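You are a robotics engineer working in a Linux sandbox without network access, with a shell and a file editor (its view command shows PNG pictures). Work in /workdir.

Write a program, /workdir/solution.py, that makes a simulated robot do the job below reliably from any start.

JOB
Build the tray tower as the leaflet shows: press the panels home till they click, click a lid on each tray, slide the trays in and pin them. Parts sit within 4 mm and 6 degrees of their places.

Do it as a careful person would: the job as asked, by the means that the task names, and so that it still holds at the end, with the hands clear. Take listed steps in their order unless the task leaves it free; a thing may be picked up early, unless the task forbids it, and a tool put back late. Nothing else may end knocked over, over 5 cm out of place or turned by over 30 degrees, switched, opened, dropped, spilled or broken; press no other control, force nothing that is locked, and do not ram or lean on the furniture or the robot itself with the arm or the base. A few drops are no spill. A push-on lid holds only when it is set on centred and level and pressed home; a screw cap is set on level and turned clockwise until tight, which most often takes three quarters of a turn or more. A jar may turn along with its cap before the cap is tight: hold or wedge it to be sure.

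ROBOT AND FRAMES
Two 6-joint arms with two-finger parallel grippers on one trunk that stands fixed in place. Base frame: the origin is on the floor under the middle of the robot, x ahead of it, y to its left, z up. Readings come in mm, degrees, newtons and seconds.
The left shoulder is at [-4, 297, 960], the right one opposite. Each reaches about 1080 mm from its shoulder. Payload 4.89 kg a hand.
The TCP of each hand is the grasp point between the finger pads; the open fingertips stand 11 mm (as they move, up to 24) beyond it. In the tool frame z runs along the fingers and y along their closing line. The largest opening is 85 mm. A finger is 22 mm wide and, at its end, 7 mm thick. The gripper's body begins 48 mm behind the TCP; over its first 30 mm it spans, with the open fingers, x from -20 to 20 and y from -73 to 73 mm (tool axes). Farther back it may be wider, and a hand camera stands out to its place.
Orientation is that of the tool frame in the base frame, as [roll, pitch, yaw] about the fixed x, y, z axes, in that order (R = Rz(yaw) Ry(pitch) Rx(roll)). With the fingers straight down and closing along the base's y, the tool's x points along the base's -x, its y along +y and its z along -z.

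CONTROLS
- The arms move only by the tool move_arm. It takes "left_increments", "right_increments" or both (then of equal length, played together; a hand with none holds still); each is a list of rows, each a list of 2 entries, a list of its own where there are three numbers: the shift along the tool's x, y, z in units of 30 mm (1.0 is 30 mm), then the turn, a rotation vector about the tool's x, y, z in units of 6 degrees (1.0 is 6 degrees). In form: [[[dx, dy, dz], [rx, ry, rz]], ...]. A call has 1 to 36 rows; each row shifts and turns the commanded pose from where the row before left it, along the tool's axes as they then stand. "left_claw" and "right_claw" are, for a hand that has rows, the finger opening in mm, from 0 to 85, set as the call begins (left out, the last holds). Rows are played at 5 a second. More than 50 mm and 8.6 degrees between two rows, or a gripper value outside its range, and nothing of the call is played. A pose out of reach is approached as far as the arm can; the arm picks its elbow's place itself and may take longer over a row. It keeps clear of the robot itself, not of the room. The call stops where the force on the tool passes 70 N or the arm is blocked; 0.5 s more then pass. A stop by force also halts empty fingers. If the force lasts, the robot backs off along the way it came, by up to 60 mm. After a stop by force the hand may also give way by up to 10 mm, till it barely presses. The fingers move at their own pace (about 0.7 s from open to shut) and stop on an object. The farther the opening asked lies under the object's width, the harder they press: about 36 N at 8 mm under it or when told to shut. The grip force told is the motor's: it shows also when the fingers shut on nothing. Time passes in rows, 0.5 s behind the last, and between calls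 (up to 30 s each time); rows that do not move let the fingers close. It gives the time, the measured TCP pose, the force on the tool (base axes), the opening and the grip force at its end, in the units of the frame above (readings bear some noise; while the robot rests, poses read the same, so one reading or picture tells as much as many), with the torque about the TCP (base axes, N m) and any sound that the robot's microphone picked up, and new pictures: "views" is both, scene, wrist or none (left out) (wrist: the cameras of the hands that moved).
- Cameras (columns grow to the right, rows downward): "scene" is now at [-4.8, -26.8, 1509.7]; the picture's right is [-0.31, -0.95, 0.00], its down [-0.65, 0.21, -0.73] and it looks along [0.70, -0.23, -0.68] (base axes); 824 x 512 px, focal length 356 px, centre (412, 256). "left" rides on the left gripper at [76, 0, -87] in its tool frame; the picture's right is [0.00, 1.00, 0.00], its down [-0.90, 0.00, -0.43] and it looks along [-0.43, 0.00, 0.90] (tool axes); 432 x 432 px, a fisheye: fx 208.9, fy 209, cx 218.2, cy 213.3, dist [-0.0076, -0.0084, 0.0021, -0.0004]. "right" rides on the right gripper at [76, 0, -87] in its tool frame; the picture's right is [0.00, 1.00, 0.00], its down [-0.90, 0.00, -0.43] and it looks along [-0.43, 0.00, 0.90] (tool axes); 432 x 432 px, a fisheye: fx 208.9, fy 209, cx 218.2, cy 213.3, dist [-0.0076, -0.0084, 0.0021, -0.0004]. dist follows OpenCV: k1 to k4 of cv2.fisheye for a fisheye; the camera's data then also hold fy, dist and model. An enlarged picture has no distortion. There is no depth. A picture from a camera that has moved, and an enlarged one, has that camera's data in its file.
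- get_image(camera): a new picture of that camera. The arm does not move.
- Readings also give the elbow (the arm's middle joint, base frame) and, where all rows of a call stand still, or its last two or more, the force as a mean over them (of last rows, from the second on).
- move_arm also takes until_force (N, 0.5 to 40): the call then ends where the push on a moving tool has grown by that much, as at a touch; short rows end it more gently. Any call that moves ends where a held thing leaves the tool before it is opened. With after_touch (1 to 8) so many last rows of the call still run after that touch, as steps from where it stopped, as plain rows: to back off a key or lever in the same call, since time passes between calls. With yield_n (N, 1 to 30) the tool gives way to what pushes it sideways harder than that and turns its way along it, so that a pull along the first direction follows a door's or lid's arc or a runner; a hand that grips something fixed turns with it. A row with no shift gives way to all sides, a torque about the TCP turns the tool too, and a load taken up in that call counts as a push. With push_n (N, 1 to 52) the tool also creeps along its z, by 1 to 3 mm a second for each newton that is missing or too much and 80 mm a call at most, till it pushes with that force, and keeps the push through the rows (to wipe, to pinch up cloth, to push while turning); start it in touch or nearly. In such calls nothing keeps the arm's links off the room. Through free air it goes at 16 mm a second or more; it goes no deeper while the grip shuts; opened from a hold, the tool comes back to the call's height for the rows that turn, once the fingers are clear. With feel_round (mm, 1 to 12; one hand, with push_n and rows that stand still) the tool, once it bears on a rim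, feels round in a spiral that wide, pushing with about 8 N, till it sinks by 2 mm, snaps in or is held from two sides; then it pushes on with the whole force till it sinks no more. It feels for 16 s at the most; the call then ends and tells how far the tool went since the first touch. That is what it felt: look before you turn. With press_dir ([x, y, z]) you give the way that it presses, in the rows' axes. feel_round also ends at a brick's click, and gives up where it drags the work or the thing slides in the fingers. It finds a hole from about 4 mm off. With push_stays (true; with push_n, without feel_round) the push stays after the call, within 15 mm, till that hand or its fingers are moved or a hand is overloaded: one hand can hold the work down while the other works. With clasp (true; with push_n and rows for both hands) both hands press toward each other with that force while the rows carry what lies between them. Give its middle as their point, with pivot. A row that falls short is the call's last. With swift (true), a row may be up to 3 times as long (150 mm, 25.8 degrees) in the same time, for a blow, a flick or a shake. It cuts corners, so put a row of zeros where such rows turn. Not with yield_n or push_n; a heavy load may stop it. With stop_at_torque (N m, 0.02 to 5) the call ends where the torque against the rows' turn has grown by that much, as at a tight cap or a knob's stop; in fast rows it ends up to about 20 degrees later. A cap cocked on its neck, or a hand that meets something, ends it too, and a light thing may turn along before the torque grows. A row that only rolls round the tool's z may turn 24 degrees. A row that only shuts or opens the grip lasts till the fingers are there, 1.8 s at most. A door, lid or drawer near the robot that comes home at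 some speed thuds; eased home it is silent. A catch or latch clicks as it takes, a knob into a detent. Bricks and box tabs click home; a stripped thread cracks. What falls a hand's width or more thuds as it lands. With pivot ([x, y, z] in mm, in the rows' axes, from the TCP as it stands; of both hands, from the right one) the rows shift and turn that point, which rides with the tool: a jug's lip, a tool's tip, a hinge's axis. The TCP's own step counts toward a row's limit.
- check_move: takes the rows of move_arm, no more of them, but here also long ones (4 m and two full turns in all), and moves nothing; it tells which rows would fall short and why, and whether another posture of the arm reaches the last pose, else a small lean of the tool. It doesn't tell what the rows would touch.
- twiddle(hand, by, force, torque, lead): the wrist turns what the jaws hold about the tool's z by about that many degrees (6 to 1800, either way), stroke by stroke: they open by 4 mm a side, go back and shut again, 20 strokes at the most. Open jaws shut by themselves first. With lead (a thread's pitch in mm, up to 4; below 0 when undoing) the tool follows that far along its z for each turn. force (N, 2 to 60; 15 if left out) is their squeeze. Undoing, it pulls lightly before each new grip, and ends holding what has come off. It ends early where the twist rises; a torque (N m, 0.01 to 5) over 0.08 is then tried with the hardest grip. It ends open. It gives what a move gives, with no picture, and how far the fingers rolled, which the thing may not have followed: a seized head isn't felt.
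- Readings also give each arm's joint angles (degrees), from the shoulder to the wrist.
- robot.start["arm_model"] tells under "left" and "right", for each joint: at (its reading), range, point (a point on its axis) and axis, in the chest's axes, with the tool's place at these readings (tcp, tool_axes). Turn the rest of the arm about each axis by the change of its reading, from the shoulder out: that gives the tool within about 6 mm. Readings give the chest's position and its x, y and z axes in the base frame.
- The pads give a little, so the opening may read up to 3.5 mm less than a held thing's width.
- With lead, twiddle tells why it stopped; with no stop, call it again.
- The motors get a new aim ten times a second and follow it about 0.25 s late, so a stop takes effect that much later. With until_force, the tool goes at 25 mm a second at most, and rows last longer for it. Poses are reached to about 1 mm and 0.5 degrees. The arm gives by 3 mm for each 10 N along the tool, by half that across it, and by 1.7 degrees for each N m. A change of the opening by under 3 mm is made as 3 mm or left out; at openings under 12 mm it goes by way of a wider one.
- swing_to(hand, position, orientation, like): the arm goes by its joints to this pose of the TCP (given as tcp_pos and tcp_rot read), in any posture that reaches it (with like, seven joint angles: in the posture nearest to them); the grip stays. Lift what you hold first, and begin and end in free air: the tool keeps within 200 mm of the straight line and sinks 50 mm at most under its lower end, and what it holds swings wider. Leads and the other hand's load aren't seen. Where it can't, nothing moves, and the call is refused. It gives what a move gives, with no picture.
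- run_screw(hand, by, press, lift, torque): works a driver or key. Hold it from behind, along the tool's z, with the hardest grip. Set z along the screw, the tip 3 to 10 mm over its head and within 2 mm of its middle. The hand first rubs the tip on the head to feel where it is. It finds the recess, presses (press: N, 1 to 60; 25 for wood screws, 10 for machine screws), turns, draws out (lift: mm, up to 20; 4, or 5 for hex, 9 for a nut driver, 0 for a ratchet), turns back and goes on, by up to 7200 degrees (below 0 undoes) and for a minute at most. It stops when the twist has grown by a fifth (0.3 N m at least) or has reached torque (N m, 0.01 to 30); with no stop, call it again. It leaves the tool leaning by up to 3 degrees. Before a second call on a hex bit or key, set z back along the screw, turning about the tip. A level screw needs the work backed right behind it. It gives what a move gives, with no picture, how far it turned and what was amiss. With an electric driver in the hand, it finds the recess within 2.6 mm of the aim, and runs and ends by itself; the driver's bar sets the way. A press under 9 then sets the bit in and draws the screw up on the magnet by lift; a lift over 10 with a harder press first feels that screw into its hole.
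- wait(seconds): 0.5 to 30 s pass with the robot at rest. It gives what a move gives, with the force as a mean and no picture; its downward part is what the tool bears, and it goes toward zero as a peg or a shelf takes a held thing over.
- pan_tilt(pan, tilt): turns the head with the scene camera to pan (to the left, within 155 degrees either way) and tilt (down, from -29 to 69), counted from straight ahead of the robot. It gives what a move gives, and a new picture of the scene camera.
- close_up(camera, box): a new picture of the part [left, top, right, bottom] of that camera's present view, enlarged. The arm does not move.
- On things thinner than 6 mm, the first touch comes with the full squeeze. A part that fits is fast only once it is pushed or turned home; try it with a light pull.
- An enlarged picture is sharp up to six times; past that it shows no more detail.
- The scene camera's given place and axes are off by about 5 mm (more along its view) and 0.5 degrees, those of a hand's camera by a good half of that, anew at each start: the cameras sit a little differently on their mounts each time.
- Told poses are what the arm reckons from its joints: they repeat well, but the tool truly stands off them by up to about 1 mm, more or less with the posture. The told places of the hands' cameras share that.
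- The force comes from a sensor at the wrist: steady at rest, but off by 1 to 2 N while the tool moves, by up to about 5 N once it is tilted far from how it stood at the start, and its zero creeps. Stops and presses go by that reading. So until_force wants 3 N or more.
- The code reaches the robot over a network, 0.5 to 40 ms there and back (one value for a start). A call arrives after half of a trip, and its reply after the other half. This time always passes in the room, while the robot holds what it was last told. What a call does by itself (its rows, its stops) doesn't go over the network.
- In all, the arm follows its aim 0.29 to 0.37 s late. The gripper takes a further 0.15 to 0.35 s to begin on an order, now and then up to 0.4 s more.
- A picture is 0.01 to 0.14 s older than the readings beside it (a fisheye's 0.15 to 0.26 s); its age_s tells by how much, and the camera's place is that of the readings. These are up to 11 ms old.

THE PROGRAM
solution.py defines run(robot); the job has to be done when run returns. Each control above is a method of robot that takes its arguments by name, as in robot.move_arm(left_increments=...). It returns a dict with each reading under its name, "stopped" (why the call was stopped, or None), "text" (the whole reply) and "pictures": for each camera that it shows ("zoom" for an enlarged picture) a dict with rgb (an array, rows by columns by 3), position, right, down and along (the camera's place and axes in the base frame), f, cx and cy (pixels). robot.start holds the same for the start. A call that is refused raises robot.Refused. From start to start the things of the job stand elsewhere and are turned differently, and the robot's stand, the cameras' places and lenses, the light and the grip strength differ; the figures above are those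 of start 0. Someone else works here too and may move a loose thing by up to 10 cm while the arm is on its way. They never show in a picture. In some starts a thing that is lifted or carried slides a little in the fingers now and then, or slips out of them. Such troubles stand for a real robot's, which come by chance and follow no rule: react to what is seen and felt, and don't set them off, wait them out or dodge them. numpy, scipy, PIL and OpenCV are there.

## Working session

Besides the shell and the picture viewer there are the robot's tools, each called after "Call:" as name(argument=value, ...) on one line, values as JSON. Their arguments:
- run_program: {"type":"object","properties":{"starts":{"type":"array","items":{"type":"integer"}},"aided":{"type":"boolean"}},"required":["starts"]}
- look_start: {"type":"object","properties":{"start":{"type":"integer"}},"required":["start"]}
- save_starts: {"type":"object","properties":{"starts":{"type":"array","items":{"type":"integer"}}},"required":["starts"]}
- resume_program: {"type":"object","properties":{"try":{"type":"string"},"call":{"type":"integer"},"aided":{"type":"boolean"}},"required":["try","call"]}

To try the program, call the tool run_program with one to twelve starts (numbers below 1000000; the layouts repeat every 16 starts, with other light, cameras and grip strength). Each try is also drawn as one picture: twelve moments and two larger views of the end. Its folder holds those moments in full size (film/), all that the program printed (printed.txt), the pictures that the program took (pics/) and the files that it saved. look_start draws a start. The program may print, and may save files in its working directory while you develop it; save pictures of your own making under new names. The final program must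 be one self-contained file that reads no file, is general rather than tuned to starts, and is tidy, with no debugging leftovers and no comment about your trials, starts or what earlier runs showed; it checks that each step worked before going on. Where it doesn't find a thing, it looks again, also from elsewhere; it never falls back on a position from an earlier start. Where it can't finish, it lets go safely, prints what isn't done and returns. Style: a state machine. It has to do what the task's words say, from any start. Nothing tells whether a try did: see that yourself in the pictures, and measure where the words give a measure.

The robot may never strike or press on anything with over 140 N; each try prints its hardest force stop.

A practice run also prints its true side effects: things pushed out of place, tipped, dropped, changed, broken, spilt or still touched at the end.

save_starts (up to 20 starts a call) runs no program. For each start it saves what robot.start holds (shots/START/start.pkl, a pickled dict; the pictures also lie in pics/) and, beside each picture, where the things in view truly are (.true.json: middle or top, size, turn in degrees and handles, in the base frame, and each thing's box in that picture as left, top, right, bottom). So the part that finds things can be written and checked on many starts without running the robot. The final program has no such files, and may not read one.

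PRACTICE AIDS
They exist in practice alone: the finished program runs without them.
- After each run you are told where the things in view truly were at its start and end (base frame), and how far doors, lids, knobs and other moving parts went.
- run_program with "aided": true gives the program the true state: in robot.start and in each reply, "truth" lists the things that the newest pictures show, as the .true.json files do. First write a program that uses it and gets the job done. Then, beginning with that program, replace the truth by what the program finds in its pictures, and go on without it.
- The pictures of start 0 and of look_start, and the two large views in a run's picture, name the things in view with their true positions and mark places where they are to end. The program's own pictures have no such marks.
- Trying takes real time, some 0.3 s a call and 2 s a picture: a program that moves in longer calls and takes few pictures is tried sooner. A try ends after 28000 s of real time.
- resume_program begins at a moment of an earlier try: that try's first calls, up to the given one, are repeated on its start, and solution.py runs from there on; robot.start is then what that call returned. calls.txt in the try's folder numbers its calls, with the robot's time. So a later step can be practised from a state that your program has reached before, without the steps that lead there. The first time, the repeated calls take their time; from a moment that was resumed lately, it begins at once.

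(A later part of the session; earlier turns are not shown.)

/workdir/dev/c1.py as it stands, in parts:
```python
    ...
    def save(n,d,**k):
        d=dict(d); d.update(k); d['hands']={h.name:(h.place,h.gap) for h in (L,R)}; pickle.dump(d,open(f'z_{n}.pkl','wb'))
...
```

View /workdir/runs/054_start532/film.png

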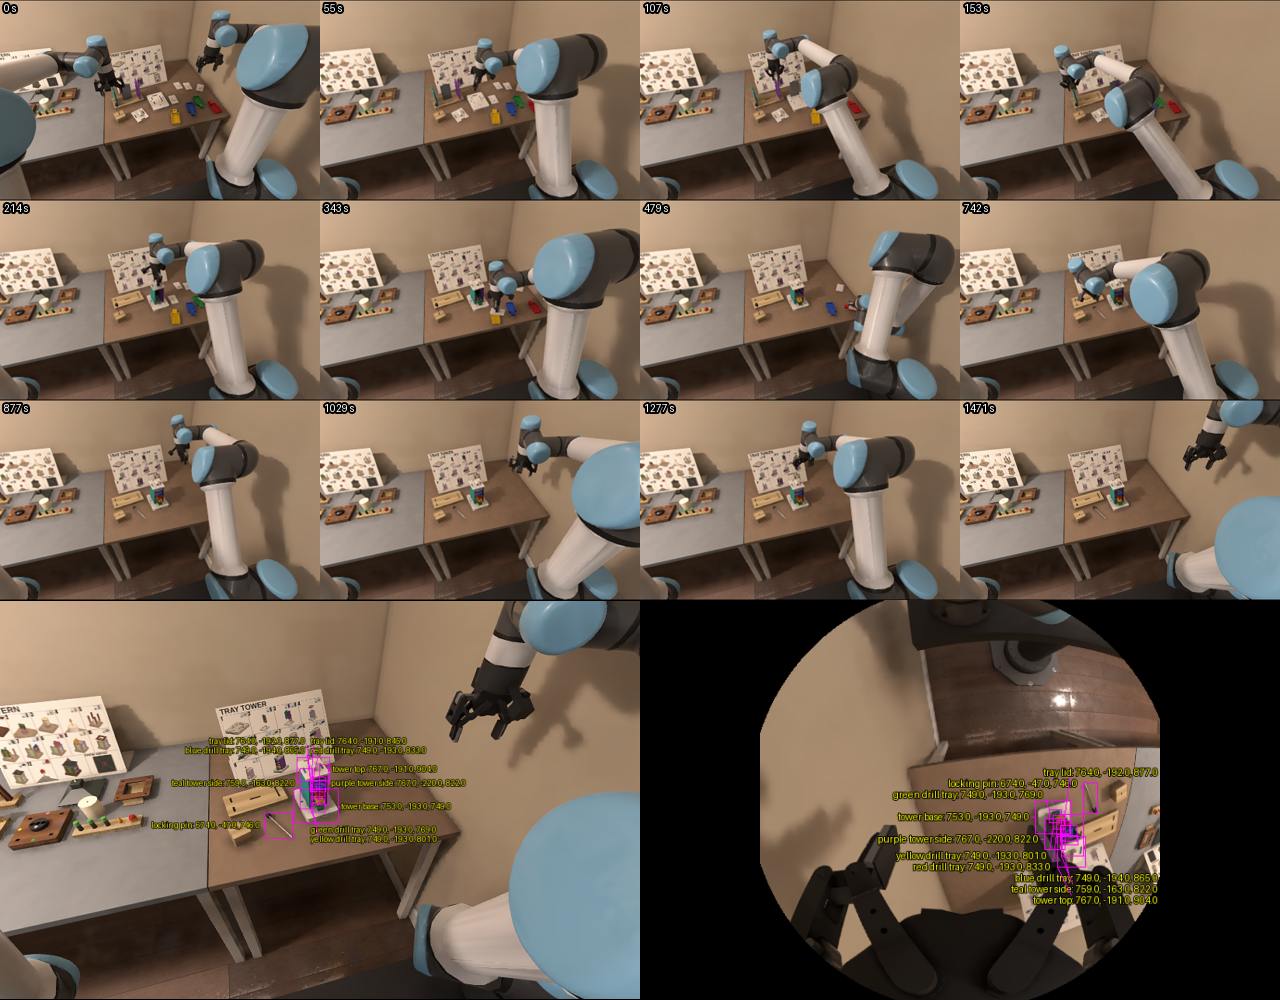

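View /workdir/runs/054_start531/film.png

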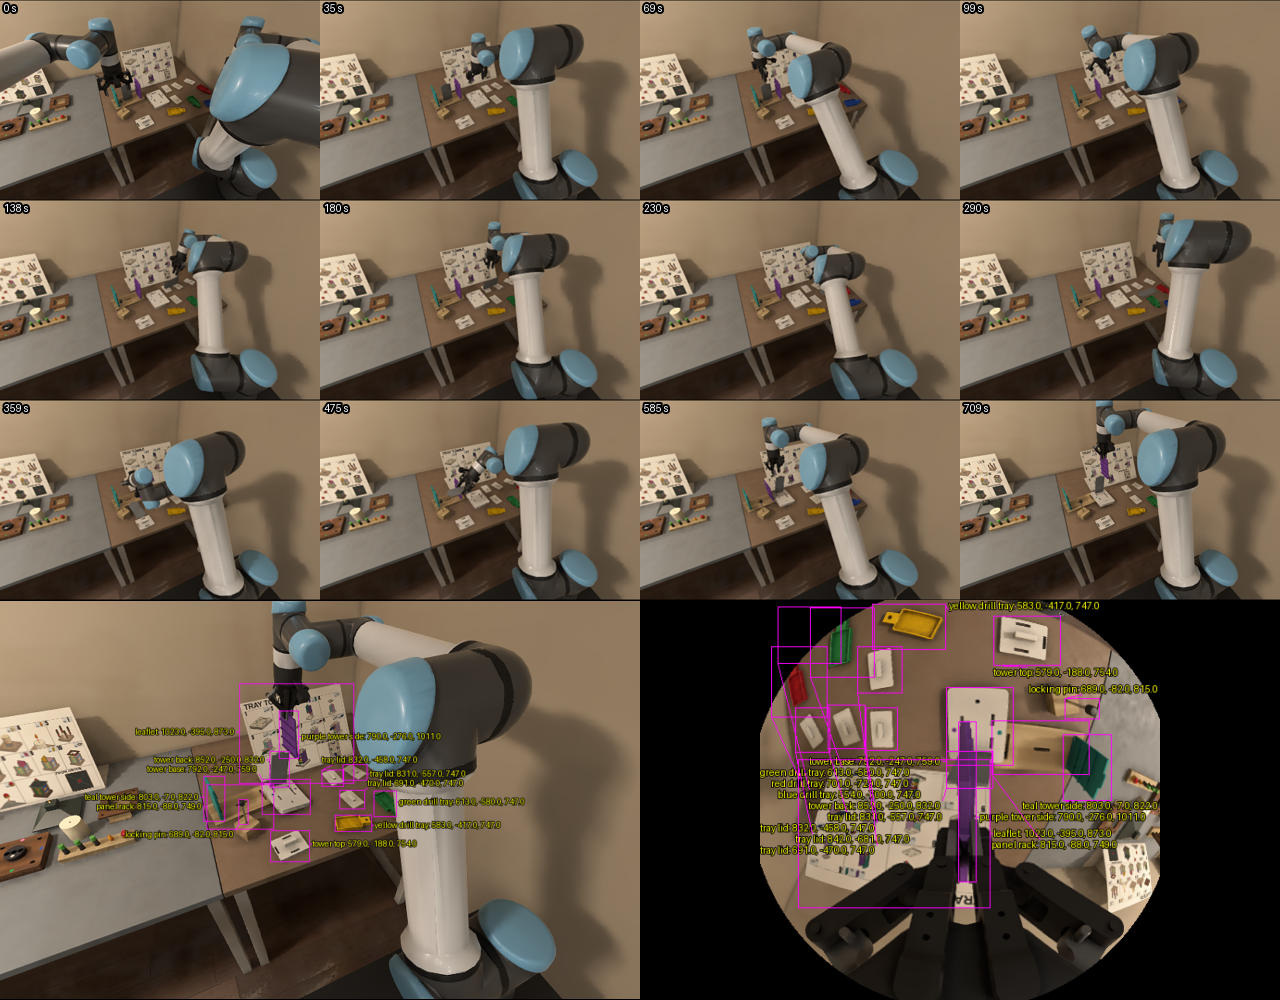

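```bash
cd /workdir && cat src/e_survey.py
```

```text
# ---------------------------------------------------------------- finding things

COLOURS = {  # against the table, as logs: red over green, blue over green, brightness; the play in hue and brightness
    "white": (-0.13, 0.13, 0.65, 0.14, 0.38), "wood": (-0.03, -0.08, 0.36, 0.08, 0.25),
    "grey": (-0.16, 0.18, -0.05, 0.11, 0.55), "black": (-0.10, 0.11, -1.10, 0.30, 0.55),
    "steel": (-0.13, 0.13, 0.10, 0.14, 0.70), "teal": (-0.88, 0.13, -0.50, 0.45, 1.00),
    "purple": (0.30, 0.80, -0.20, 0.38, 0.80), "green": (-1.03, -0.42, -0.40, 0.38, 0.80),
    "yellow": (0.06, -1.20, 0.00, 0.70, 0.80), "red": (1.18, 0.24, -0.60, 0.60, 0.80),
    "blue": (-0.58, 0.87, -0.30, 0.45, 0.80), "brown": (0.00, 0.00, -0.10, 0.09, 0.35),
}


def levelled(place):
    return flat(place[0, 3], place[1, 3], TABLE_HEIGHT, heading(place))


def grounded(place, eye):
    """The pose moved along the line of sight until it stands on the table."""
    way = place[:3, 3] - eye
    return levelled(shift(*(way * (TABLE_HEIGHT - place[2, 3]) / way[2])) @ place)


class Plan:
    """A picture redrawn as a level plane seen from above: rows run along the frame's x, columns along its y."""

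    def __init__(self, picture, frame, xs, ys, step, blockers=()):
        self.frame, self.step = frame @ shift(xs[0], ys[0]), step
        grid = np.stack(np.meshgrid(np.arange(0, xs[1] - xs[0], step), np.arange(0, ys[1] - ys[0], step), [0.0],
                                    indexing="ij"), axis=-1)[:, :, 0]
        self.picture, self.points = picture, apply(self.frame, grid)
        pixels = picture.project(self.points)
        self.logs = np.log(picture.sample(pixels) + 10)
        self.seen = picture.inside(pixels) & ~self.behind(blockers)

    def behind(self, blockers):
        """Where the robot or one of the boxes hides the plane."""
        rows, columns, _ = self.points.shape
        return self.picture.hidden(self.points[::3, ::3], blockers).repeat(3, 0).repeat(3, 1)[:rows, :columns]

    def place(self, row, column, yaw):
        return self.frame @ flat(row * self.step, column * self.step, 0, yaw)


def find_table(pictures, facing):
    """The table's frame: origin at its front corner by the wall, x to the back, y to the left."""
    step = 5.0
    depth, width = (int(size / step) for size in TABLE_SIZE)
    plans = [Plan(picture, flat(0, 0, TABLE_HEIGHT, facing), (-400, 1900), (-1150, 1150), step) for picture in pictures]
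    middle = (plans[0].seen.shape[1] / 2, plans[0].seen.shape[0] / 2)

    def attempt(yaw):
        warp = cv2.getRotationMatrix2D(middle, -yaw, 1)
        sides = []
        for axis, length in ((0, width), (1, depth)):
            clear = 0
            for plan in plans:
                logs = cv2.warpAffine(plan.logs, warp, plan.seen.shape[::-1])
                seen = cv2.warpAffine(plan.seen.astype(np.float32), warp, plan.seen.shape[::-1]) > 0.99
                change = np.roll(logs, -1, axis) - np.roll(logs, 1, axis)
                change = np.clip(change, -0.25, 0.25) * (np.roll(seen, -1, axis) & np.roll(seen, 1, axis))[..., None]
                mean = cv2.blur(change, (length, 1) if axis == 0 else (1, length), anchor=(0, 0),
                                borderType=cv2.BORDER_CONSTANT)
                clear = clear + np.stack([mean.mean(axis=-1), 2 * (mean[..., 2] - mean[..., 0])])
            sides.append(np.sqrt(np.abs(clear)) * np.sign(clear))
        across, along = sides
        score = (across[0, :-depth, :-width] + np.abs(across[0, depth:, :-width]) / 2
                 - along[0, :-depth, :-width] + along[1, :-depth, width:])
        row, column = np.unravel_index(np.argmax(score), score.shape)
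        x, y = cv2.invertAffineTransform(warp) @ (column, row, 1)
        return score[row, column], yaw, plans[0].place(y, x, yaw)

    _, rough, _ = max((attempt(yaw) for yaw in np.arange(-44, 45, 2.0)), key=lambda found: found[0])
    score, _, frame = max((attempt(rough + yaw) for yaw in np.arange(-1, 1.1, 0.5)), key=lambda found: found[0])
    return frame, score


class Finder:
    """Looks all over the table in one picture: first for a part's colours, then for its edges."""

    def __init__(self, picture, table, blockers, step=4.0, size=TABLE_SIZE):
        self.picture, self.table, self.blockers, self.step, self.size = picture, table, blockers, step, size
        self.plans = {}
        plan = self.plan(0)
        front = slice(0, len(plan.seen) * 3 // 5)
        bare = plan.logs[front][plan.seen[front]]
        self.ground = np.median(bare, axis=0) if len(bare) else np.zeros(3)
        reddish, bluish, bright = self.tones(plan)
        bare = (plan.seen & (np.hypot(reddish, bluish) < 0.06)).astype(np.float32)
        total, weight = (cv2.GaussianBlur(values, (0, 0), 24 / step) for values in (bare * bright, bare))
        self.shade = np.minimum(total / (weight + 0.02), 0)   # how much darker the bare table is round each spot

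    def tones(self, plan):
        """Red over green, blue over green and brightness, as logs and against the table."""
        red, green, blue = np.moveaxis(plan.logs - self.ground, -1, 0).astype(np.float32)
        return red - green, blue - green, (red + green + blue) / 3

    def plan(self, height):
        if height not in self.plans:
            self.plans[height] = Plan(self.picture, self.table @ shift(z=height), (0, self.size[0]),
                                      (0, self.size[1]), self.step, self.blockers)
        return self.plans[height]

    def likeness(self, colour, height):
        """How much each spot at a height looks like the colour, and whether it is in view."""
        plan = self.plan(height)
        *tones, hue_play, bright_play = COLOURS[colour]
        reddish, bluish, bright = (seen - tone for seen, tone in zip(self.tones(plan), tones))
        bright = bright - np.clip(bright, 1.2 * self.shade, 0)
        off = (reddish ** 2 + bluish ** 2) / hue_play ** 2 + bright ** 2 / bright_play ** 2
        return np.dstack([plan.seen / (1 + off ** 3), plan.seen]).astype(np.float32)

    def signs(self, colour):
        """From -1 to 1: how much each spot speaks for the colour. The pin's colours show against what is round them."""
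        plan, likeness = self.plan(0), self.likeness(colour, 0)[..., 0]
        if colour in ("steel", "black"):
            channel, span = (2, 18) if colour == "steel" else (0, 46)
            levels = (45 * plan.logs[..., channel]).astype(np.uint8)
            darker = cv2.medianBlur(levels, int(span / self.step) | 1).astype(np.float32) - levels
            likeness = np.abs(darker) / 10 if colour == "steel" else cv2.blur(darker, (5, 5)) * likeness / 24
        return (2 * np.clip(likeness, 0, 1) - 1) * plan.seen

    def sections(self, members):
        """Level cuts through the coloured boxes, as masks round the origin, by colour and height."""
        cuts = []
        for shape, offset in members:
            for box, colour in shape.coloured:
                corners = box.placed(offset).wire(1000)
                low, high = corners.min(axis=0), corners.max(axis=0)
                if np.prod(high[:2] - low[:2]) > 100 and min(box.half) > 0.9:
                    shares = (0.5,) if high[2] - low[2] < 60 else (0.3, 0.8)
                    cuts += [(4 * round((low[2] + share * (high[2] - low[2])) / 4), colour, low[:2], high[:2])
                             for share in shares]
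        half = int(max(np.linalg.norm(np.maximum(-low, high)) for _, _, low, high in cuts) / self.step) + 6
        ticks = self.step * np.arange(-half, half + 1)
        masks = {}
        for height, colour, low, high in sorted(cuts, key=lambda cut: cut[0]):
            rows, columns = (np.clip(np.minimum(ticks - low[i], high[i] - ticks) / self.step + 0.5, 0, 1)
                             for i in (0, 1))
            mask = np.outer(rows, columns).astype(np.float32)
            for key in masks:
                if key[0] != colour:
                    masks[key] *= 1 - mask
            masks[colour, height] = np.maximum(masks.get((colour, height), 0), mask)
        return masks

    def guesses(self, members, count, swing):
        """The poses at which the colours fit best, each with its score."""
        masks = self.sections(members)
        areas = {key: mask.sum() for key, mask in masks.items()}
        main = max(areas, key=areas.get)
        whole = np.maximum.reduce(list(masks.values()))
        ring = cv2.dilate(whole, np.ones((9, 9))) - cv2.dilate(whole, np.ones((5, 5)))
        weights = {key: np.sqrt(area) for key, area in areas.items() if area > 3}
        terms = [(self.likeness(*key), masks[key], weight / sum(weights.values())) for key, weight in weights.items()]
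        terms.append((self.likeness(*main), ring, -0.7))
        yaws = np.arange(-swing, swing, 10 if len(whole) < 80 else 5)
        scores = np.zeros((len(yaws),) + self.plan(0).seen.shape, np.float32)
        for score, yaw in zip(scores, yaws):
            warp = cv2.getRotationMatrix2D(((len(whole) - 1) / 2,) * 2, float(yaw), 1)
            for likeness, mask, weight in terms:
                sums = cv2.filter2D(likeness, -1, cv2.warpAffine(mask / mask.sum(), warp, mask.shape),
                                    borderType=cv2.BORDER_CONSTANT)
                score += weight * sums[..., 0] / np.maximum(sums[..., 1], 0.7)
        for _ in range(count):
            index, row, column = np.unravel_index(np.argmax(scores), scores.shape)
            yield scores[index, row, column], self.plan(0).place(row, column, yaws[index])
            scores[np.abs(wrap(yaws - yaws[index])) < 35, max(row - 7, 0):row + 8, max(column - 7, 0):column + 9] = -1

    def find(self, members, last=None, count=4, swing=180):
        """The pose at which the shapes stand on the table, or None. last is where they stood before."""
        length = np.ptp(members[0][0].wire, axis=0)
        tries = [(score, place, (14, max(14, length[1] / 10), 4, 0.3, 0.3, 9))
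                 for score, place in self.guesses(members, count, swing) if score > 0.3]
        if last is not None and len(members) > 2:
            tries += [(0.3, shift(x, y) @ levelled(last) @ turn("z", yaw), (26, 26, 3, 0.3, 0.3, 14))
                      for x, y, yaw in itertools.product(range(-90, 91, 45), range(-90, 91, 45), (0, 25, -25))]
        best, best_mark = None, 0.0
        for score, place, play in tries:
            if Boxes(self.blockers).clearance(place[None, None, :3, 3])[0] < 10:
                continue
            fit = Fit(members, place, self.picture, play, self.blockers)
            mark = 2 * fit.match + score
            if fit.match > 0.65 and fit.silhouette > 30 and mark > best_mark:
                best, best_mark = grounded(fit.place, self.picture.eye), mark
        return best


def skin(members, count):
    """Spots all over the coloured faces of joined shapes: places, normals times area, and colours."""
    faces = [(box.placed(offset), colour, axis, side) for shape, offset in members for box, colour in shape.coloured
             for axis in range(3) for side in (1, -1)]
    areas = np.cumsum([4 * np.prod(box.half) / box.half[axis] for box, _, axis, _ in faces])
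    solids = Boxes(box.placed(offset) for shape, offset in members for box in shape.boxes)
    spots = []
    for number in np.arange(count) + 0.5:
        box, colour, axis, side = faces[np.searchsorted(areas, areas[-1] * number / count)]
        local = 2 * (number * np.array([0.819, 0.671, 0.550]) % 1) - 1
        local[axis] = side
        place, normal = apply(box.frame, local * box.half), side * box.frame[:3, axis]
        if solids.clearance((place + normal)[None, None])[0] > 0:
            spots.append((place, normal * areas[-1] / count, colour))
    return [np.array(column) for column in zip(*spots)]


class Swarm:
    """Finds a fallen part, in whatever attitude: many poses vie to cover the most of its colours in all pictures.

    Where other things stand, its colours prove little; behind tall ones their lack proves nothing, nor do posters.
    """

    STEP = 2.0
    AREA = TABLE_SIZE

    def __init__(self, members, pictures, table, others, posters):
        self.table, self.chance = table, np.random.default_rng(0)
        self.spots, self.normals, colours = skin(members, 160)
        palette, self.colours = np.unique(colours, return_inverse=True)
        tall = [box for box in others if box.wire(1000)[:, 2].max() > TABLE_HEIGHT + 40]
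        self.views = []
        for picture in pictures:
            finder = Finder(picture, table, posters, self.STEP, self.AREA)
            plan = finder.plan(0)
            signs = np.clip([finder.signs(colour) for colour in palette],
                            plan.behind(tall) - 1.0, 1 - 0.7 * plan.behind(others))
            self.views.append((apply(inv(table), picture.eye), np.pad(signs, ((0, 0), (1, 1), (1, 1)))))

    def signs(self, view, points, colours):
        """From -1 to 1: how much the picture speaks for these colours at the points, given in the table's frame."""
        eye, signs = view
        ways = points - eye
        cells = (eye[:2] - ways[..., :2] * eye[2] / np.minimum(ways[..., 2:], -1)) / self.STEP + 1.5
        cells = np.clip(cells, 0, np.array(signs.shape[1:]) - 1).astype(int)
        return np.where(points[..., 2] < -3, -1.0, signs[colours, cells[..., 0], cells[..., 1]])

    def scores(self, turns, places):
        axes = turns.as_matrix().transpose(0, 2, 1)
        points, normals = self.spots @ axes + places[:, None], self.normals @ axes
        total = 0
        for view in self.views:
            to_eye = view[0] - points
            sizes = np.maximum(dot(normals, to_eye), 0) / dot(to_eye, to_eye) ** 1.5
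            cover = dot(sizes, self.signs(view, points, self.colours))
            total += np.sign(cover) * np.sqrt(np.abs(cover))
        return total

    def seeds(self, count):
        """Random poses, each of which puts one spot of the part where all pictures show that spot's colour."""
        points = self.chance.uniform(0, self.AREA + (110,), (600000, 3))
        spots = self.chance.integers(len(self.spots), size=len(points))
        support = sum(self.signs(view, points, self.colours[spots]) for view in self.views)
        best = np.argsort(-support)[:count // 5].repeat(5)
        turns = Rotation.from_quat(self.chance.normal(size=(len(best), 4)))
        return turns, points[best] - turns.apply(self.spots[spots[best]])

    def poses(self, count):
        """The best poses, in the room's frame."""
        turns, places = self.seeds(10000)
        scores = self.scores(turns, places)
        for size, spread in zip(np.geomspace(2000, 40, 24).astype(int), np.geomspace(20, 2, 24)):
            best = np.argsort(-scores)[:size]
            turns, places, scores = turns[best], places[best], scores[best]
            for _ in range(min(2000 // size, 10) + 1):
                pivots = self.spots[self.chance.integers(len(self.spots), size=size)]
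                steps = self.chance.normal(size=(size, 6)) * self.chance.uniform(0, spread, (size, 1))
                new_turns = Rotation.from_rotvec(steps[:, 3:], degrees=True) * turns
                new_places = places + steps[:, :3] + turns.apply(pivots) - new_turns.apply(pivots)
                new_scores = self.scores(new_turns, new_places)
                better = (new_scores > scores)[:, None]
                turns = Rotation.from_quat(np.where(better, new_turns.as_quat(), turns.as_quat()))
                places, scores = np.where(better, new_places, places), np.maximum(scores, new_scores)
        found = []
        for i in np.argsort(-scores):
            place = self.table @ pose(turns[i].as_matrix(), places[i])
            spots = apply(place, self.spots)
            if all(cdist(spots, apply(other, self.spots)).min(axis=1).max() > 15 for other in found):
                found.append(place)
        return found[:count]


class PinSwarm(Swarm):
    """The pin is too thin to be hit upon by chance, and may roll to the next table."""

    AREA = (TABLE_SIZE[0], TABLE_SIZE[1] + 100)

    def seeds(self, count):
        """Poses in all directions round the spots that look the most like its head."""
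        points = self.chance.uniform(0, self.AREA + (PIN_LENGTH,), (1500000, 3))
        support = sum(self.signs(view, points, self.colours[np.argmax(self.spots[:, 2])]) for view in self.views)
        points = points[np.argsort(-support)[:3000]]
        heads = []
        while len(points) and len(heads) < 8:
            near = np.linalg.norm(points - points[0], axis=1) < 20
            heads.append(points[near][:20].mean(axis=0))
            points = points[~near]
        heads = np.repeat(heads, count // 2, axis=0)
        turns = Rotation.from_quat(self.chance.normal(size=(len(heads), 4)))
        return turns, heads - turns.apply((0, 0, PIN_LENGTH - PIN_HEAD / 2))
```

```bash
cd /workdir && ls runs/054_start532/pics | grep png | tail -150 | tr '\n' ' ' | cut -c1-1500; echo; sed -n '425,470p' runs/054_start532/calls.txt | tr '\n' ';'; cat dev/v.py; ls dev; cat src/c_vision.py
```

```text
547_right.png 550_right.png 552_right.png 554_right.png 556_right.png 558_right.png 561_right.png 563_zoom.png 565_right.png 567_right.png 569_right.png 571_right.png 574_right.png 576_right.png 580_right.png 582_zoom.png 584_right.png 586_right.png 588_right.png 590_right.png 592_right.png 594_right.png 597_right.png 600_zoom.png 602_right.png 604_right.png 606_right.png 608_right.png 610_right.png 612_right.png 615_right.png 617_zoom.png 619_right.png 621_right.png 623_right.png 625_right.png 627_right.png 630_right.png 633_right.png 635_zoom.png 637_right.png 639_right.png 641_right.png 643_right.png 645_right.png 647_right.png 650_right.png 652_zoom.png 654_right.png 657_right.png 659_right.png 661_right.png 663_right.png 665_right.png 668_right.png 670_zoom.png 672_right.png 674_right.png 676_right.png 678_right.png 680_right.png 682_right.png 685_right.png 687_zoom.png 690_right.png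 692_right.png 694_right.png 696_right.png 698_right.png 700_right.png 703_right.png 705_zoom.png 707_right.png 709_right.png 711_right.png 713_right.png 715_right.png 718_right.png 721_right.png 723_zoom.png 725_right.png 727_right.png 729_right.png 731_right.png 733_right.png 735_right.png 738_right.png 740_zoom.png 742_right.png 744_right.png 746_right.png 749_right.png 751_right.png 753_right.png 756_right.png 758_zoom.png 760_right.png 762_right.png 764_right.png 766_right.png 768_right.png 770_right.png 773_right.png 775_zoom.png 777_right.png 779_right.png 781_right.png 784_right.png 7

425 685.8 s move_arm;426 685.9 s get_image;427 690.9 s move_arm;428 696.9 s move_arm;429 696.9 s close_up;430 698.2 s move_arm;431 700.6 s move_arm;432 701.5 s move_arm;433 702.5 s move_arm;434 703.5 s move_arm;435 704.5 s move_arm;436 705.5 s move_arm;437 706.9 s move_arm;438 709.1 s move_arm;439 711.3 s move_arm;440 711.3 s get_image;441 715.1 s move_arm;442 715.1 s close_up;443 716.7 s move_arm;444 717.7 s move_arm;445 718.6 s move_arm;446 719.6 s move_arm;447 720.6 s move_arm;448 722.0 s move_arm;449 723.4 s move_arm;450 724.8 s move_arm;451 725.8 s move_arm;452 727.4 s move_arm;453 729.4 s move_arm;454 731.0 s move_arm;455 731.0 s close_up;456 735.0 s move_arm;457 735.0 s close_up;458 741.9 s move_arm;459 741.9 s close_up;460 746.4 s move_arm;461 746.4 s get_image;462 751.0 s move_arm;463 751.0 s close_up;464 754.7 s move_arm;465 754.7 s get_image;466 758.4 s move_arm;467 758.4 s get_image;468 762.7 s move_arm;469 762.7 s get_image;470 766.4 s move_arm;"""v.py RUN n n n : overlays of the fits saved by dbg.py"""
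from util import *
def mkbox(f,h): return Box(*[(-x,x) for x in h],f)
def loadf(run,n):
    d=pickle.load(open(glob.glob(f'/workdir/runs/{run}*/f{n:03d}.pkl')[0],'rb')); p=Picture.__new__(Picture); p.__dict__.update(d)
    p.rgb=p.rgb.astype('float32'); p.boxes=[mkbox(*b) for b in d['boxes']]; return p
def asfit(p,k):
    g=p.fits[k]; f=Fit.__new__(Fit); f.members=[(FALLEN_SHAPES[n[:-1]] if n[-1]=='*' else SHAPES[n],o) for n,o in g['members']]; f.place=g['place']; f.pictures=[p]; f.grain=max(1,p.scale(f.place[:3,3])/2.5)
    f.blockers=[mkbox(*b) for b in g['blockers']]; f.mount=g['mount']; f.play=g['play']; f.prior=g['prior']; return f
def refit(p,k,play=None,prior=None,**o):
    f=asfit(p,k); P=f.prior if prior is None else prior
    return Fit(f.members,P,p,f.play if play is None else play,f.blockers,frame=P@f.mount,**o)
def draw(fits,zoom=1.5,gamma=.7,label=''):
    pic=fits[0].pictures[0]; im=(255*(pic.rgb/255)**gamma).astype('uint8'); im=cv2.resize(im,None,fx=zoom,fy=zoom,interpolation=cv2.INTER_CUBIC)
    for f in fits:
        for t in f.traces(round(2*f.grain)):
            o,c=t.offsets(); o=o/f.grain
            for p,a,b,ol in zip(t.pixels,o,c,t.silhouette):
                col=((0,255,0) if ol else (0,200,255)) if abs(a)<1.2 and b>.5 else (255,0,0); q=(p+.5)*zoom-.5
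                cv2.circle(im,(int(q[0]*16),int(q[1]*16)),18,col,-1,cv2.LINE_AA,4)
    cv2.putText(im,label,(4,16),0,.55,(255,255,0),1); return Image.fromarray(im)
import os; RE=os.environ.get("RE")
if __name__=="__main__":
    ims=[]; run=sys.argv[1]
    for a in sys.argv[2:]:
        if '_' in a: run=a; continue
        p=loadf(run,int(a)); ims.append(draw([(refit if RE else asfit)(p,k) for k in range(len(p.fits))],1.25,label=run+' '+a))
    mont(ims,'/workdir/m0.png',3 if len(ims)!=4 else 2)
S.py
b2.pkl
b2.py
b3.py
b4.py
bench.py
c1.py
d1.py
d2.py
dbg.py
drop.py
drop1.py
drop2.py
drop3.py
drop4.py
drop5.py
e1.py
e2.py
e3.py
e4.py
e5.py
e6.py
e7.py
e8.py
fall.py
final.py
findset.pkl
flip.py
hold.py
lg.sh
meas.py
mid.py
mkset.py
mont.py
nodbg.py
rect.py
res.py
show.py
sol_015.py
sol_016.py
sol_017.py
sol_024.py
sol_034.py
sol_047.py
sol_051.py
sol_053.py
stat0.pkl
stat1.pkl
stat10.pkl
stat11.pkl
stat12.pkl
stat13.pkl
stat14.pkl
stat15.pkl
stat2.pkl
stat3.pkl
stat4.pkl
stat5.pkl
stat6.pkl
stat7.pkl
stat8.pkl
stat9.pkl
stop.py
sub.py
sw.pkl
sw.py
sw2.py
t1.py
t2.py
t3.py
t47.py
t5.py
tables.pkl
tfall.py
tfind.py
tfind2.py
tload.py
topv.py
toss.py
tplan.py
tscan.py
ttab.py
ttab2.py
ttab3.py
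ttip.py
ttip2.py
util.py
v.py
why17.py
world.py
x10.py
x11.py
x12.py
x13.py
x14.py
x15.py
x16.py
x2.py
x3.py
x4.py
x5.py
x6.py
x7.py
x8.py
x9.py
xlib.py
z.py


# ---------------------------------------------------------------- pictures and edge fitting

class Picture:
    """One picture with its camera, and the boxes and balls of the robot that block its view."""

    def __init__(self, data, correction=EYE, boxes=(), balls=None):
        self.rgb = np.asarray(data["rgb"], np.float32)
        axes = np.array([data["right"], data["down"], data["along"]], float).T
        self.told = pose(Rotation.from_matrix(axes).as_matrix(), data["position"])
        self.frame = self.told @ correction
        self.focal = np.array([data["f"], data.get("fy", data["f"])])
        self.middle = np.array([data["cx"], data["cy"]]) - 0.5
        self.bend = data["dist"] if data.get("model") == "fisheye" else None
        self.boxes = list(boxes)
        self.balls = np.zeros((0, 4)) if balls is None else balls

    @property
    def eye(self):
        return self.frame[:3, 3]

    def project(self, points):
        local = (np.asarray(points, float) - self.eye) @ self.frame[:3, :3]
        if self.bend is None:
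            return self.middle + self.focal * local[..., :2] / np.maximum(local[..., 2:], 1e-3)
        off = np.maximum(np.hypot(local[..., 0], local[..., 1]), 1e-9)
        angle = np.arctan2(off, local[..., 2])
        angle = angle * (1 + sum(k * angle ** (2 * i + 2) for i, k in enumerate(self.bend)))
        return self.middle + self.focal * local[..., :2] * (angle / off)[..., None]

    def inside(self, pixels, border=2):
        size = np.array(self.rgb.shape[1::-1])
        within = np.all((pixels >= border) & (pixels <= size - 1 - border), axis=-1)
        if self.bend is not None:
            within &= np.linalg.norm(pixels - self.middle, axis=-1) < 1.1 * self.focal[0]
        return within

    def hidden(self, points, boxes=()):
        covered = Boxes(itertools.chain(self.boxes, boxes)).crossed(points, self.eye)
        ways = unit(points - self.eye)
        for ball in self.balls:
            to_ball = ball[:3] - self.eye
            along = ways @ to_ball
            covered |= (along > 0) & (to_ball @ to_ball - along ** 2 < ball[3] ** 2)
        return covered

    def sample(self, pixels):
        pixels = np.clip(pixels, -10, 5000).astype(np.float32)
        return cv2.remap(self.rgb, pixels[..., 0], pixels[..., 1], cv2.INTER_LINEAR, borderMode=cv2.BORDER_REPLICATE)

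    def scale(self, point):
        """Pixels per mm at a point."""
        across = unit(np.cross(point - self.eye, self.frame[:3, 1]))
        return np.linalg.norm(self.project(point + across) - self.project(point))


class Trace:
    """How strong an edge the picture shows across each visible edge point of a placed shape.

    joined are the boxes of the shapes that move with it; blockers are all others.
    """

    def __init__(self, shape, place, picture, joined, blockers, reach, frame):
        points = apply(place, shape.points)
        to_eye = unit(picture.eye - points)
        tangents, face_a, face_b = (ways @ place[:3, :3].T for ways in (shape.tangents, shape.face_a, shape.face_b))
        across = unit(np.cross(tangents, to_eye))
        bulge = shape.bulge[:, None]
        points = points + bulge * across
        face_a = np.where(bulge != 0, unit(bulge * across + to_eye), face_a)
        face_b = np.where(bulge != 0, unit(bulge * across - to_eye), face_b)
        sees_a, sees_b = dot(face_a, to_eye) > 0, dot(face_b, to_eye) > 0
        pixels = picture.project(points)
        across *= np.sign(dot(across, face_a + face_b))[:, None]
        own = Boxes(box.placed(place) for box in shape.boxes)
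        beside = points + 0.8 * across
        outline = (sees_a ^ sees_b) & ~own.crossed(beside - 300 * to_eye, beside + 300 * to_eye)
        keep = np.where(shape.outline_only, outline, sees_a | sees_b) & picture.inside(pixels, 4)
        keep &= ~own.crossed(points + 0.05 * across + 3 * to_eye, picture.eye)
        keep[keep] = ~picture.hidden((points + 0.5 * to_eye)[keep], joined + blockers)
        self.outline = outline[keep]
        self.silhouette = self.outline & ~Boxes(joined).crossed(beside[keep], (beside - 300 * to_eye)[keep])
        self.reach, self.count = reach, int(keep.sum())
        if not self.count:
            return
        points, pixels = points[keep], pixels[keep]
        along = unit(picture.project(points + tangents[keep]) - pixels)
        normal = along[:, ::-1] * (1, -1)
        normal *= -np.sign(dot(picture.project(points + across[keep]) - pixels, normal))[:, None]
        self.pixels, self.normal = pixels, normal
        self.slopes = np.stack([dot(picture.project(apply(frame @ from_twist(0.01 * step) @ inv(frame), points))
                                    - pixels, normal) / 0.01 for step in np.eye(6)], axis=1)
        steps = np.arange(-reach - 2, reach + 3)
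        line = pixels[:, None] + steps[None, :, None] * normal[:, None]
        colours = sum(picture.sample(line + side * along[:, None]) for side in (-1.5, -0.5, 0.5, 1.5)) / 4
        self.change = colours[:, 2:] - colours[:, :-2]
        level = cv2.blur(colours, (9, 1), borderType=cv2.BORDER_REPLICATE)[:, 1:-1]
        contrast = self.change / ((level + level.mean(axis=-1, keepdims=True)) / 2 + 10)
        tinted = (contrast @ shape.tints[keep].transpose(0, 2, 1)).max(axis=-1)
        self.strength = np.where(self.outline[:, None], np.maximum(tinted, 0), np.abs(contrast.mean(axis=-1)))

    def votes(self, twists, slack):
        """The mean edge strength that each of the small moves would meet."""
        strength = np.minimum(self.strength / 0.35, 1).astype(np.float32)
        strength = cv2.GaussianBlur(cv2.dilate(strength, np.ones((1, 2 * slack + 1))), (0, 1), 0.5 * slack + 0.5)
        rows = np.arange(self.count)[::max(1, self.count // 150)]
        offsets = np.rint(twists @ self.slopes[rows].T).astype(int) + self.reach + 1
        return strength[rows, np.clip(offsets, 0, strength.shape[1] - 1)].mean(axis=1)

    def offsets(self):
        """For each point, the pixels to its edge and how clear that edge is."""
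        inner = self.strength[:, 1:-1]
        peaks = (inner >= self.strength[:, :-2]) & (inner >= self.strength[:, 2:])
        steps = np.arange(-self.reach, self.reach + 1)
        best = np.argmax(inner * peaks / (1 + (steps / (0.7 * self.reach)) ** 2), axis=1)
        rows = np.arange(self.count)
        clear = inner[rows, best] * peaks[rows, best]
        near = self.change[rows[:, None], best[:, None] + np.arange(3)]
        before, middle, after = dot(near, unit(near[:, 1])[:, None]).T
        fine = np.clip(0.5 * (after - before) / np.maximum(2 * middle - before - after, 1e-3), -1, 1)
        return steps[best] + fine, np.clip((clear - 0.04) / 0.1, 0, 1)


class Fit:
    """Moves a shape, or several joined ones, until its edges lie on those in a picture.

    The moves are shifts along and turns about the axes of frame. play gives for each of the six how far it
    may be off; the whole play is searched first. quality is the share of the silhouette that is then found,
    agreement the share of all edges, and telling that of the edges which a shift along x or z would move.
    spread tells how exact each of the six values is.
    """

    def __init__(self, members, place, picture, play, blockers=(), frame=None, more_pictures=()):
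        self.members, self.place, self.blockers = members, place, list(blockers)
        self.pictures = [picture, *more_pictures]
        self.play = np.array(play, float)
        self.mount = EYE if frame is None else inv(place) @ frame
        exactness = 0.8 if more_pictures else 0.4   # how true a shape is; views from several sides differ a little
        self.grain = np.clip(exactness * picture.scale(place[:3, 3]), 1, 6)
        self.quality, self.agreement, self.telling, self.count, self.silhouette = 0.0, 0.0, 0.0, 0, 0
        self.spread = np.full(6, np.inf)
        for share in (1, 0.25):
            if self.search(share * self.play) < 3 * self.grain:
                break
        self.refine()

    @property
    def match(self):
        return (self.quality + self.agreement) / 2

    def traces(self, reach):
        boxes = [[box.placed(self.place @ offset) for box in shape.boxes] for shape, offset in self.members]
        found = [Trace(shape, self.place @ offset, picture, sum(boxes[:i] + boxes[i + 1:], []), self.blockers,
                       reach, self.place @ self.mount)
                 for picture in self.pictures for i, (shape, offset) in enumerate(self.members)]
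        return [trace for trace in found if trace.count]

    def move(self, twist):
        self.place = self.place @ self.mount @ from_twist(twist) @ inv(self.mount)

    def search(self, play):
        """Takes the best of a grid of moves. Returns the grid's step in pixels."""
        traces = self.traces(1)
        if not traces:
            return 0.0
        sweep = np.percentile(np.abs(np.vstack([trace.slopes for trace in traces])), 90, axis=0) * play
        wide = np.argsort(-sweep)[:4]
        step = max(1.5, sweep[wide].max() / 10)
        ticks = [np.linspace(-1, 1, 2 * min(int(sweep[i] / step), 2 if i == wide[3] else 10) + 1) * play[i]
                 if i in wide and sweep[i] > step else [0.0] for i in range(6)]
        twists = np.stack(np.meshgrid(*ticks), axis=-1).reshape(-1, 6)
        traces = self.traces(int(min(120, 1.5 * sweep[wide].max() + 4)))
        votes = sum(trace.count * trace.votes(twists, int(step / 2)) for trace in traces)
        votes *= 1 - 0.03 * np.sum((twists / play) ** 2, axis=1)
        self.move(twists[np.argmax(votes)])
        return step

    def refine(self):
        start = self.place
        for reach in (5, 3, 2, 2):
            traces = self.traces(round(reach * self.grain))
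            self.count = sum(trace.count for trace in traces)
            if self.count < 8:
                return
            offsets, clear = np.hstack([trace.offsets() for trace in traces])
            offsets, slopes = offsets / self.grain, np.vstack([trace.slopes for trace in traces]) / self.grain
            moved = to_twist(inv(start @ self.mount) @ self.place @ self.mount)
            twist = np.zeros(6)
            for width in (1.0, 0.5, 0.3, 0.25, 0.25):
                weights = clear / (1 + ((offsets - slopes @ twist) / (width * reach)) ** 2) ** 2
                normal = slopes.T @ (slopes * weights[:, None]) + np.diag(self.play ** -2)
                twist = np.linalg.solve(normal, slopes.T @ (weights * offsets) - moved / self.play ** 2)
            self.move(twist)
        good = (np.abs(offsets - slopes @ twist) < 1.2) & (clear > 0.5)
        silhouette = np.hstack([trace.silhouette for trace in traces])
        self.silhouette = int(silhouette.sum())
        self.quality = good[silhouette].sum() / max(self.silhouette, 1)
        self.agreement = good.mean()
        weights = slopes[:, 0] ** 2 + slopes[:, 2] ** 2
        self.telling = good @ weights / weights.sum()
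        self.spread = np.sqrt(np.diag(np.linalg.inv(normal)))
```

```bash
cd /workdir && ls runs/054_start532/pics | grep png | awk -F_ '$1>485 && $1<560' | tr '\n' ' '; cat runs/054_start532/pics/547_right.json; cat dev/util.py; python3 - <<'EOF'
from PIL import Image, ImageDraw
import glob,os
names=sorted(os.path.basename(f)[:-4] for f in glob.glob('runs/054_start532/pics/*.png') if 495<int(os.path.basename(f)[:3])<560)[:16]
W=400
m=Image.new('RGB',(4*W,4*W))
for i,n in enumerate(names):
    im=Image.open(f'runs/054_start532/pics/{n}.png').convert('RGB'); im.thumbnail((W,W)); 
    ImageDraw.Draw(im).text((3,3),n,fill='yellow')
    m.paste(im,((i%4)*W,(i//4)*W))
m.save('m0.png')
EOF
```

```text
486_right.png 488_zoom.png 501_zoom.png 503_zoom.png 506_zoom.png 508_right.png 510_zoom.png 512_right.png 514_right.png 516_right.png 518_right.png 520_right.png 522_right.png 525_right.png 528_zoom.png 530_right.png 532_right.png 534_right.png 536_right.png 538_right.png 540_right.png 543_right.png 545_zoom.png 547_right.png 550_right.png 552_right.png 554_right.png 556_right.png 558_right.png {"position": [575.7, -356.9, 1048.4], "right": [-0.7781, 0.6281, -0.0042], "down": [0.4793, 0.5979, 0.6425], "along": [0.406, 0.4979, -0.7663], "f": 208.9, "cx": 218.2, "cy": 213.3, "fy": 209.0, "dist": [-0.0076, -0.0084, 0.0021, -0.0004], "model": "fisheye", "age_s": 0.205}import sys,time,pickle,json,glob; sys.path.insert(0,'/workdir/dev')
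from S import *; import S
from xlib import tcp, down
from rect import loadp, rect; from mont import mont; from show import overlay
from PIL import Image, ImageDraw
np.set_printoptions(precision=2,suppress=True,linewidth=170)
def start(s): return pickle.load(open(f'/workdir/shots/{s}/start.pkl','rb'))
def truth(s):
    T={}
    for c in ['scene','left','right']:
        for t in json.load(open(f'/workdir/shots/{s}/pics/000_{c}.true.json'))['things']: T[(t['name'],tuple(t['centre']))]=t
    return list(T.values())
```

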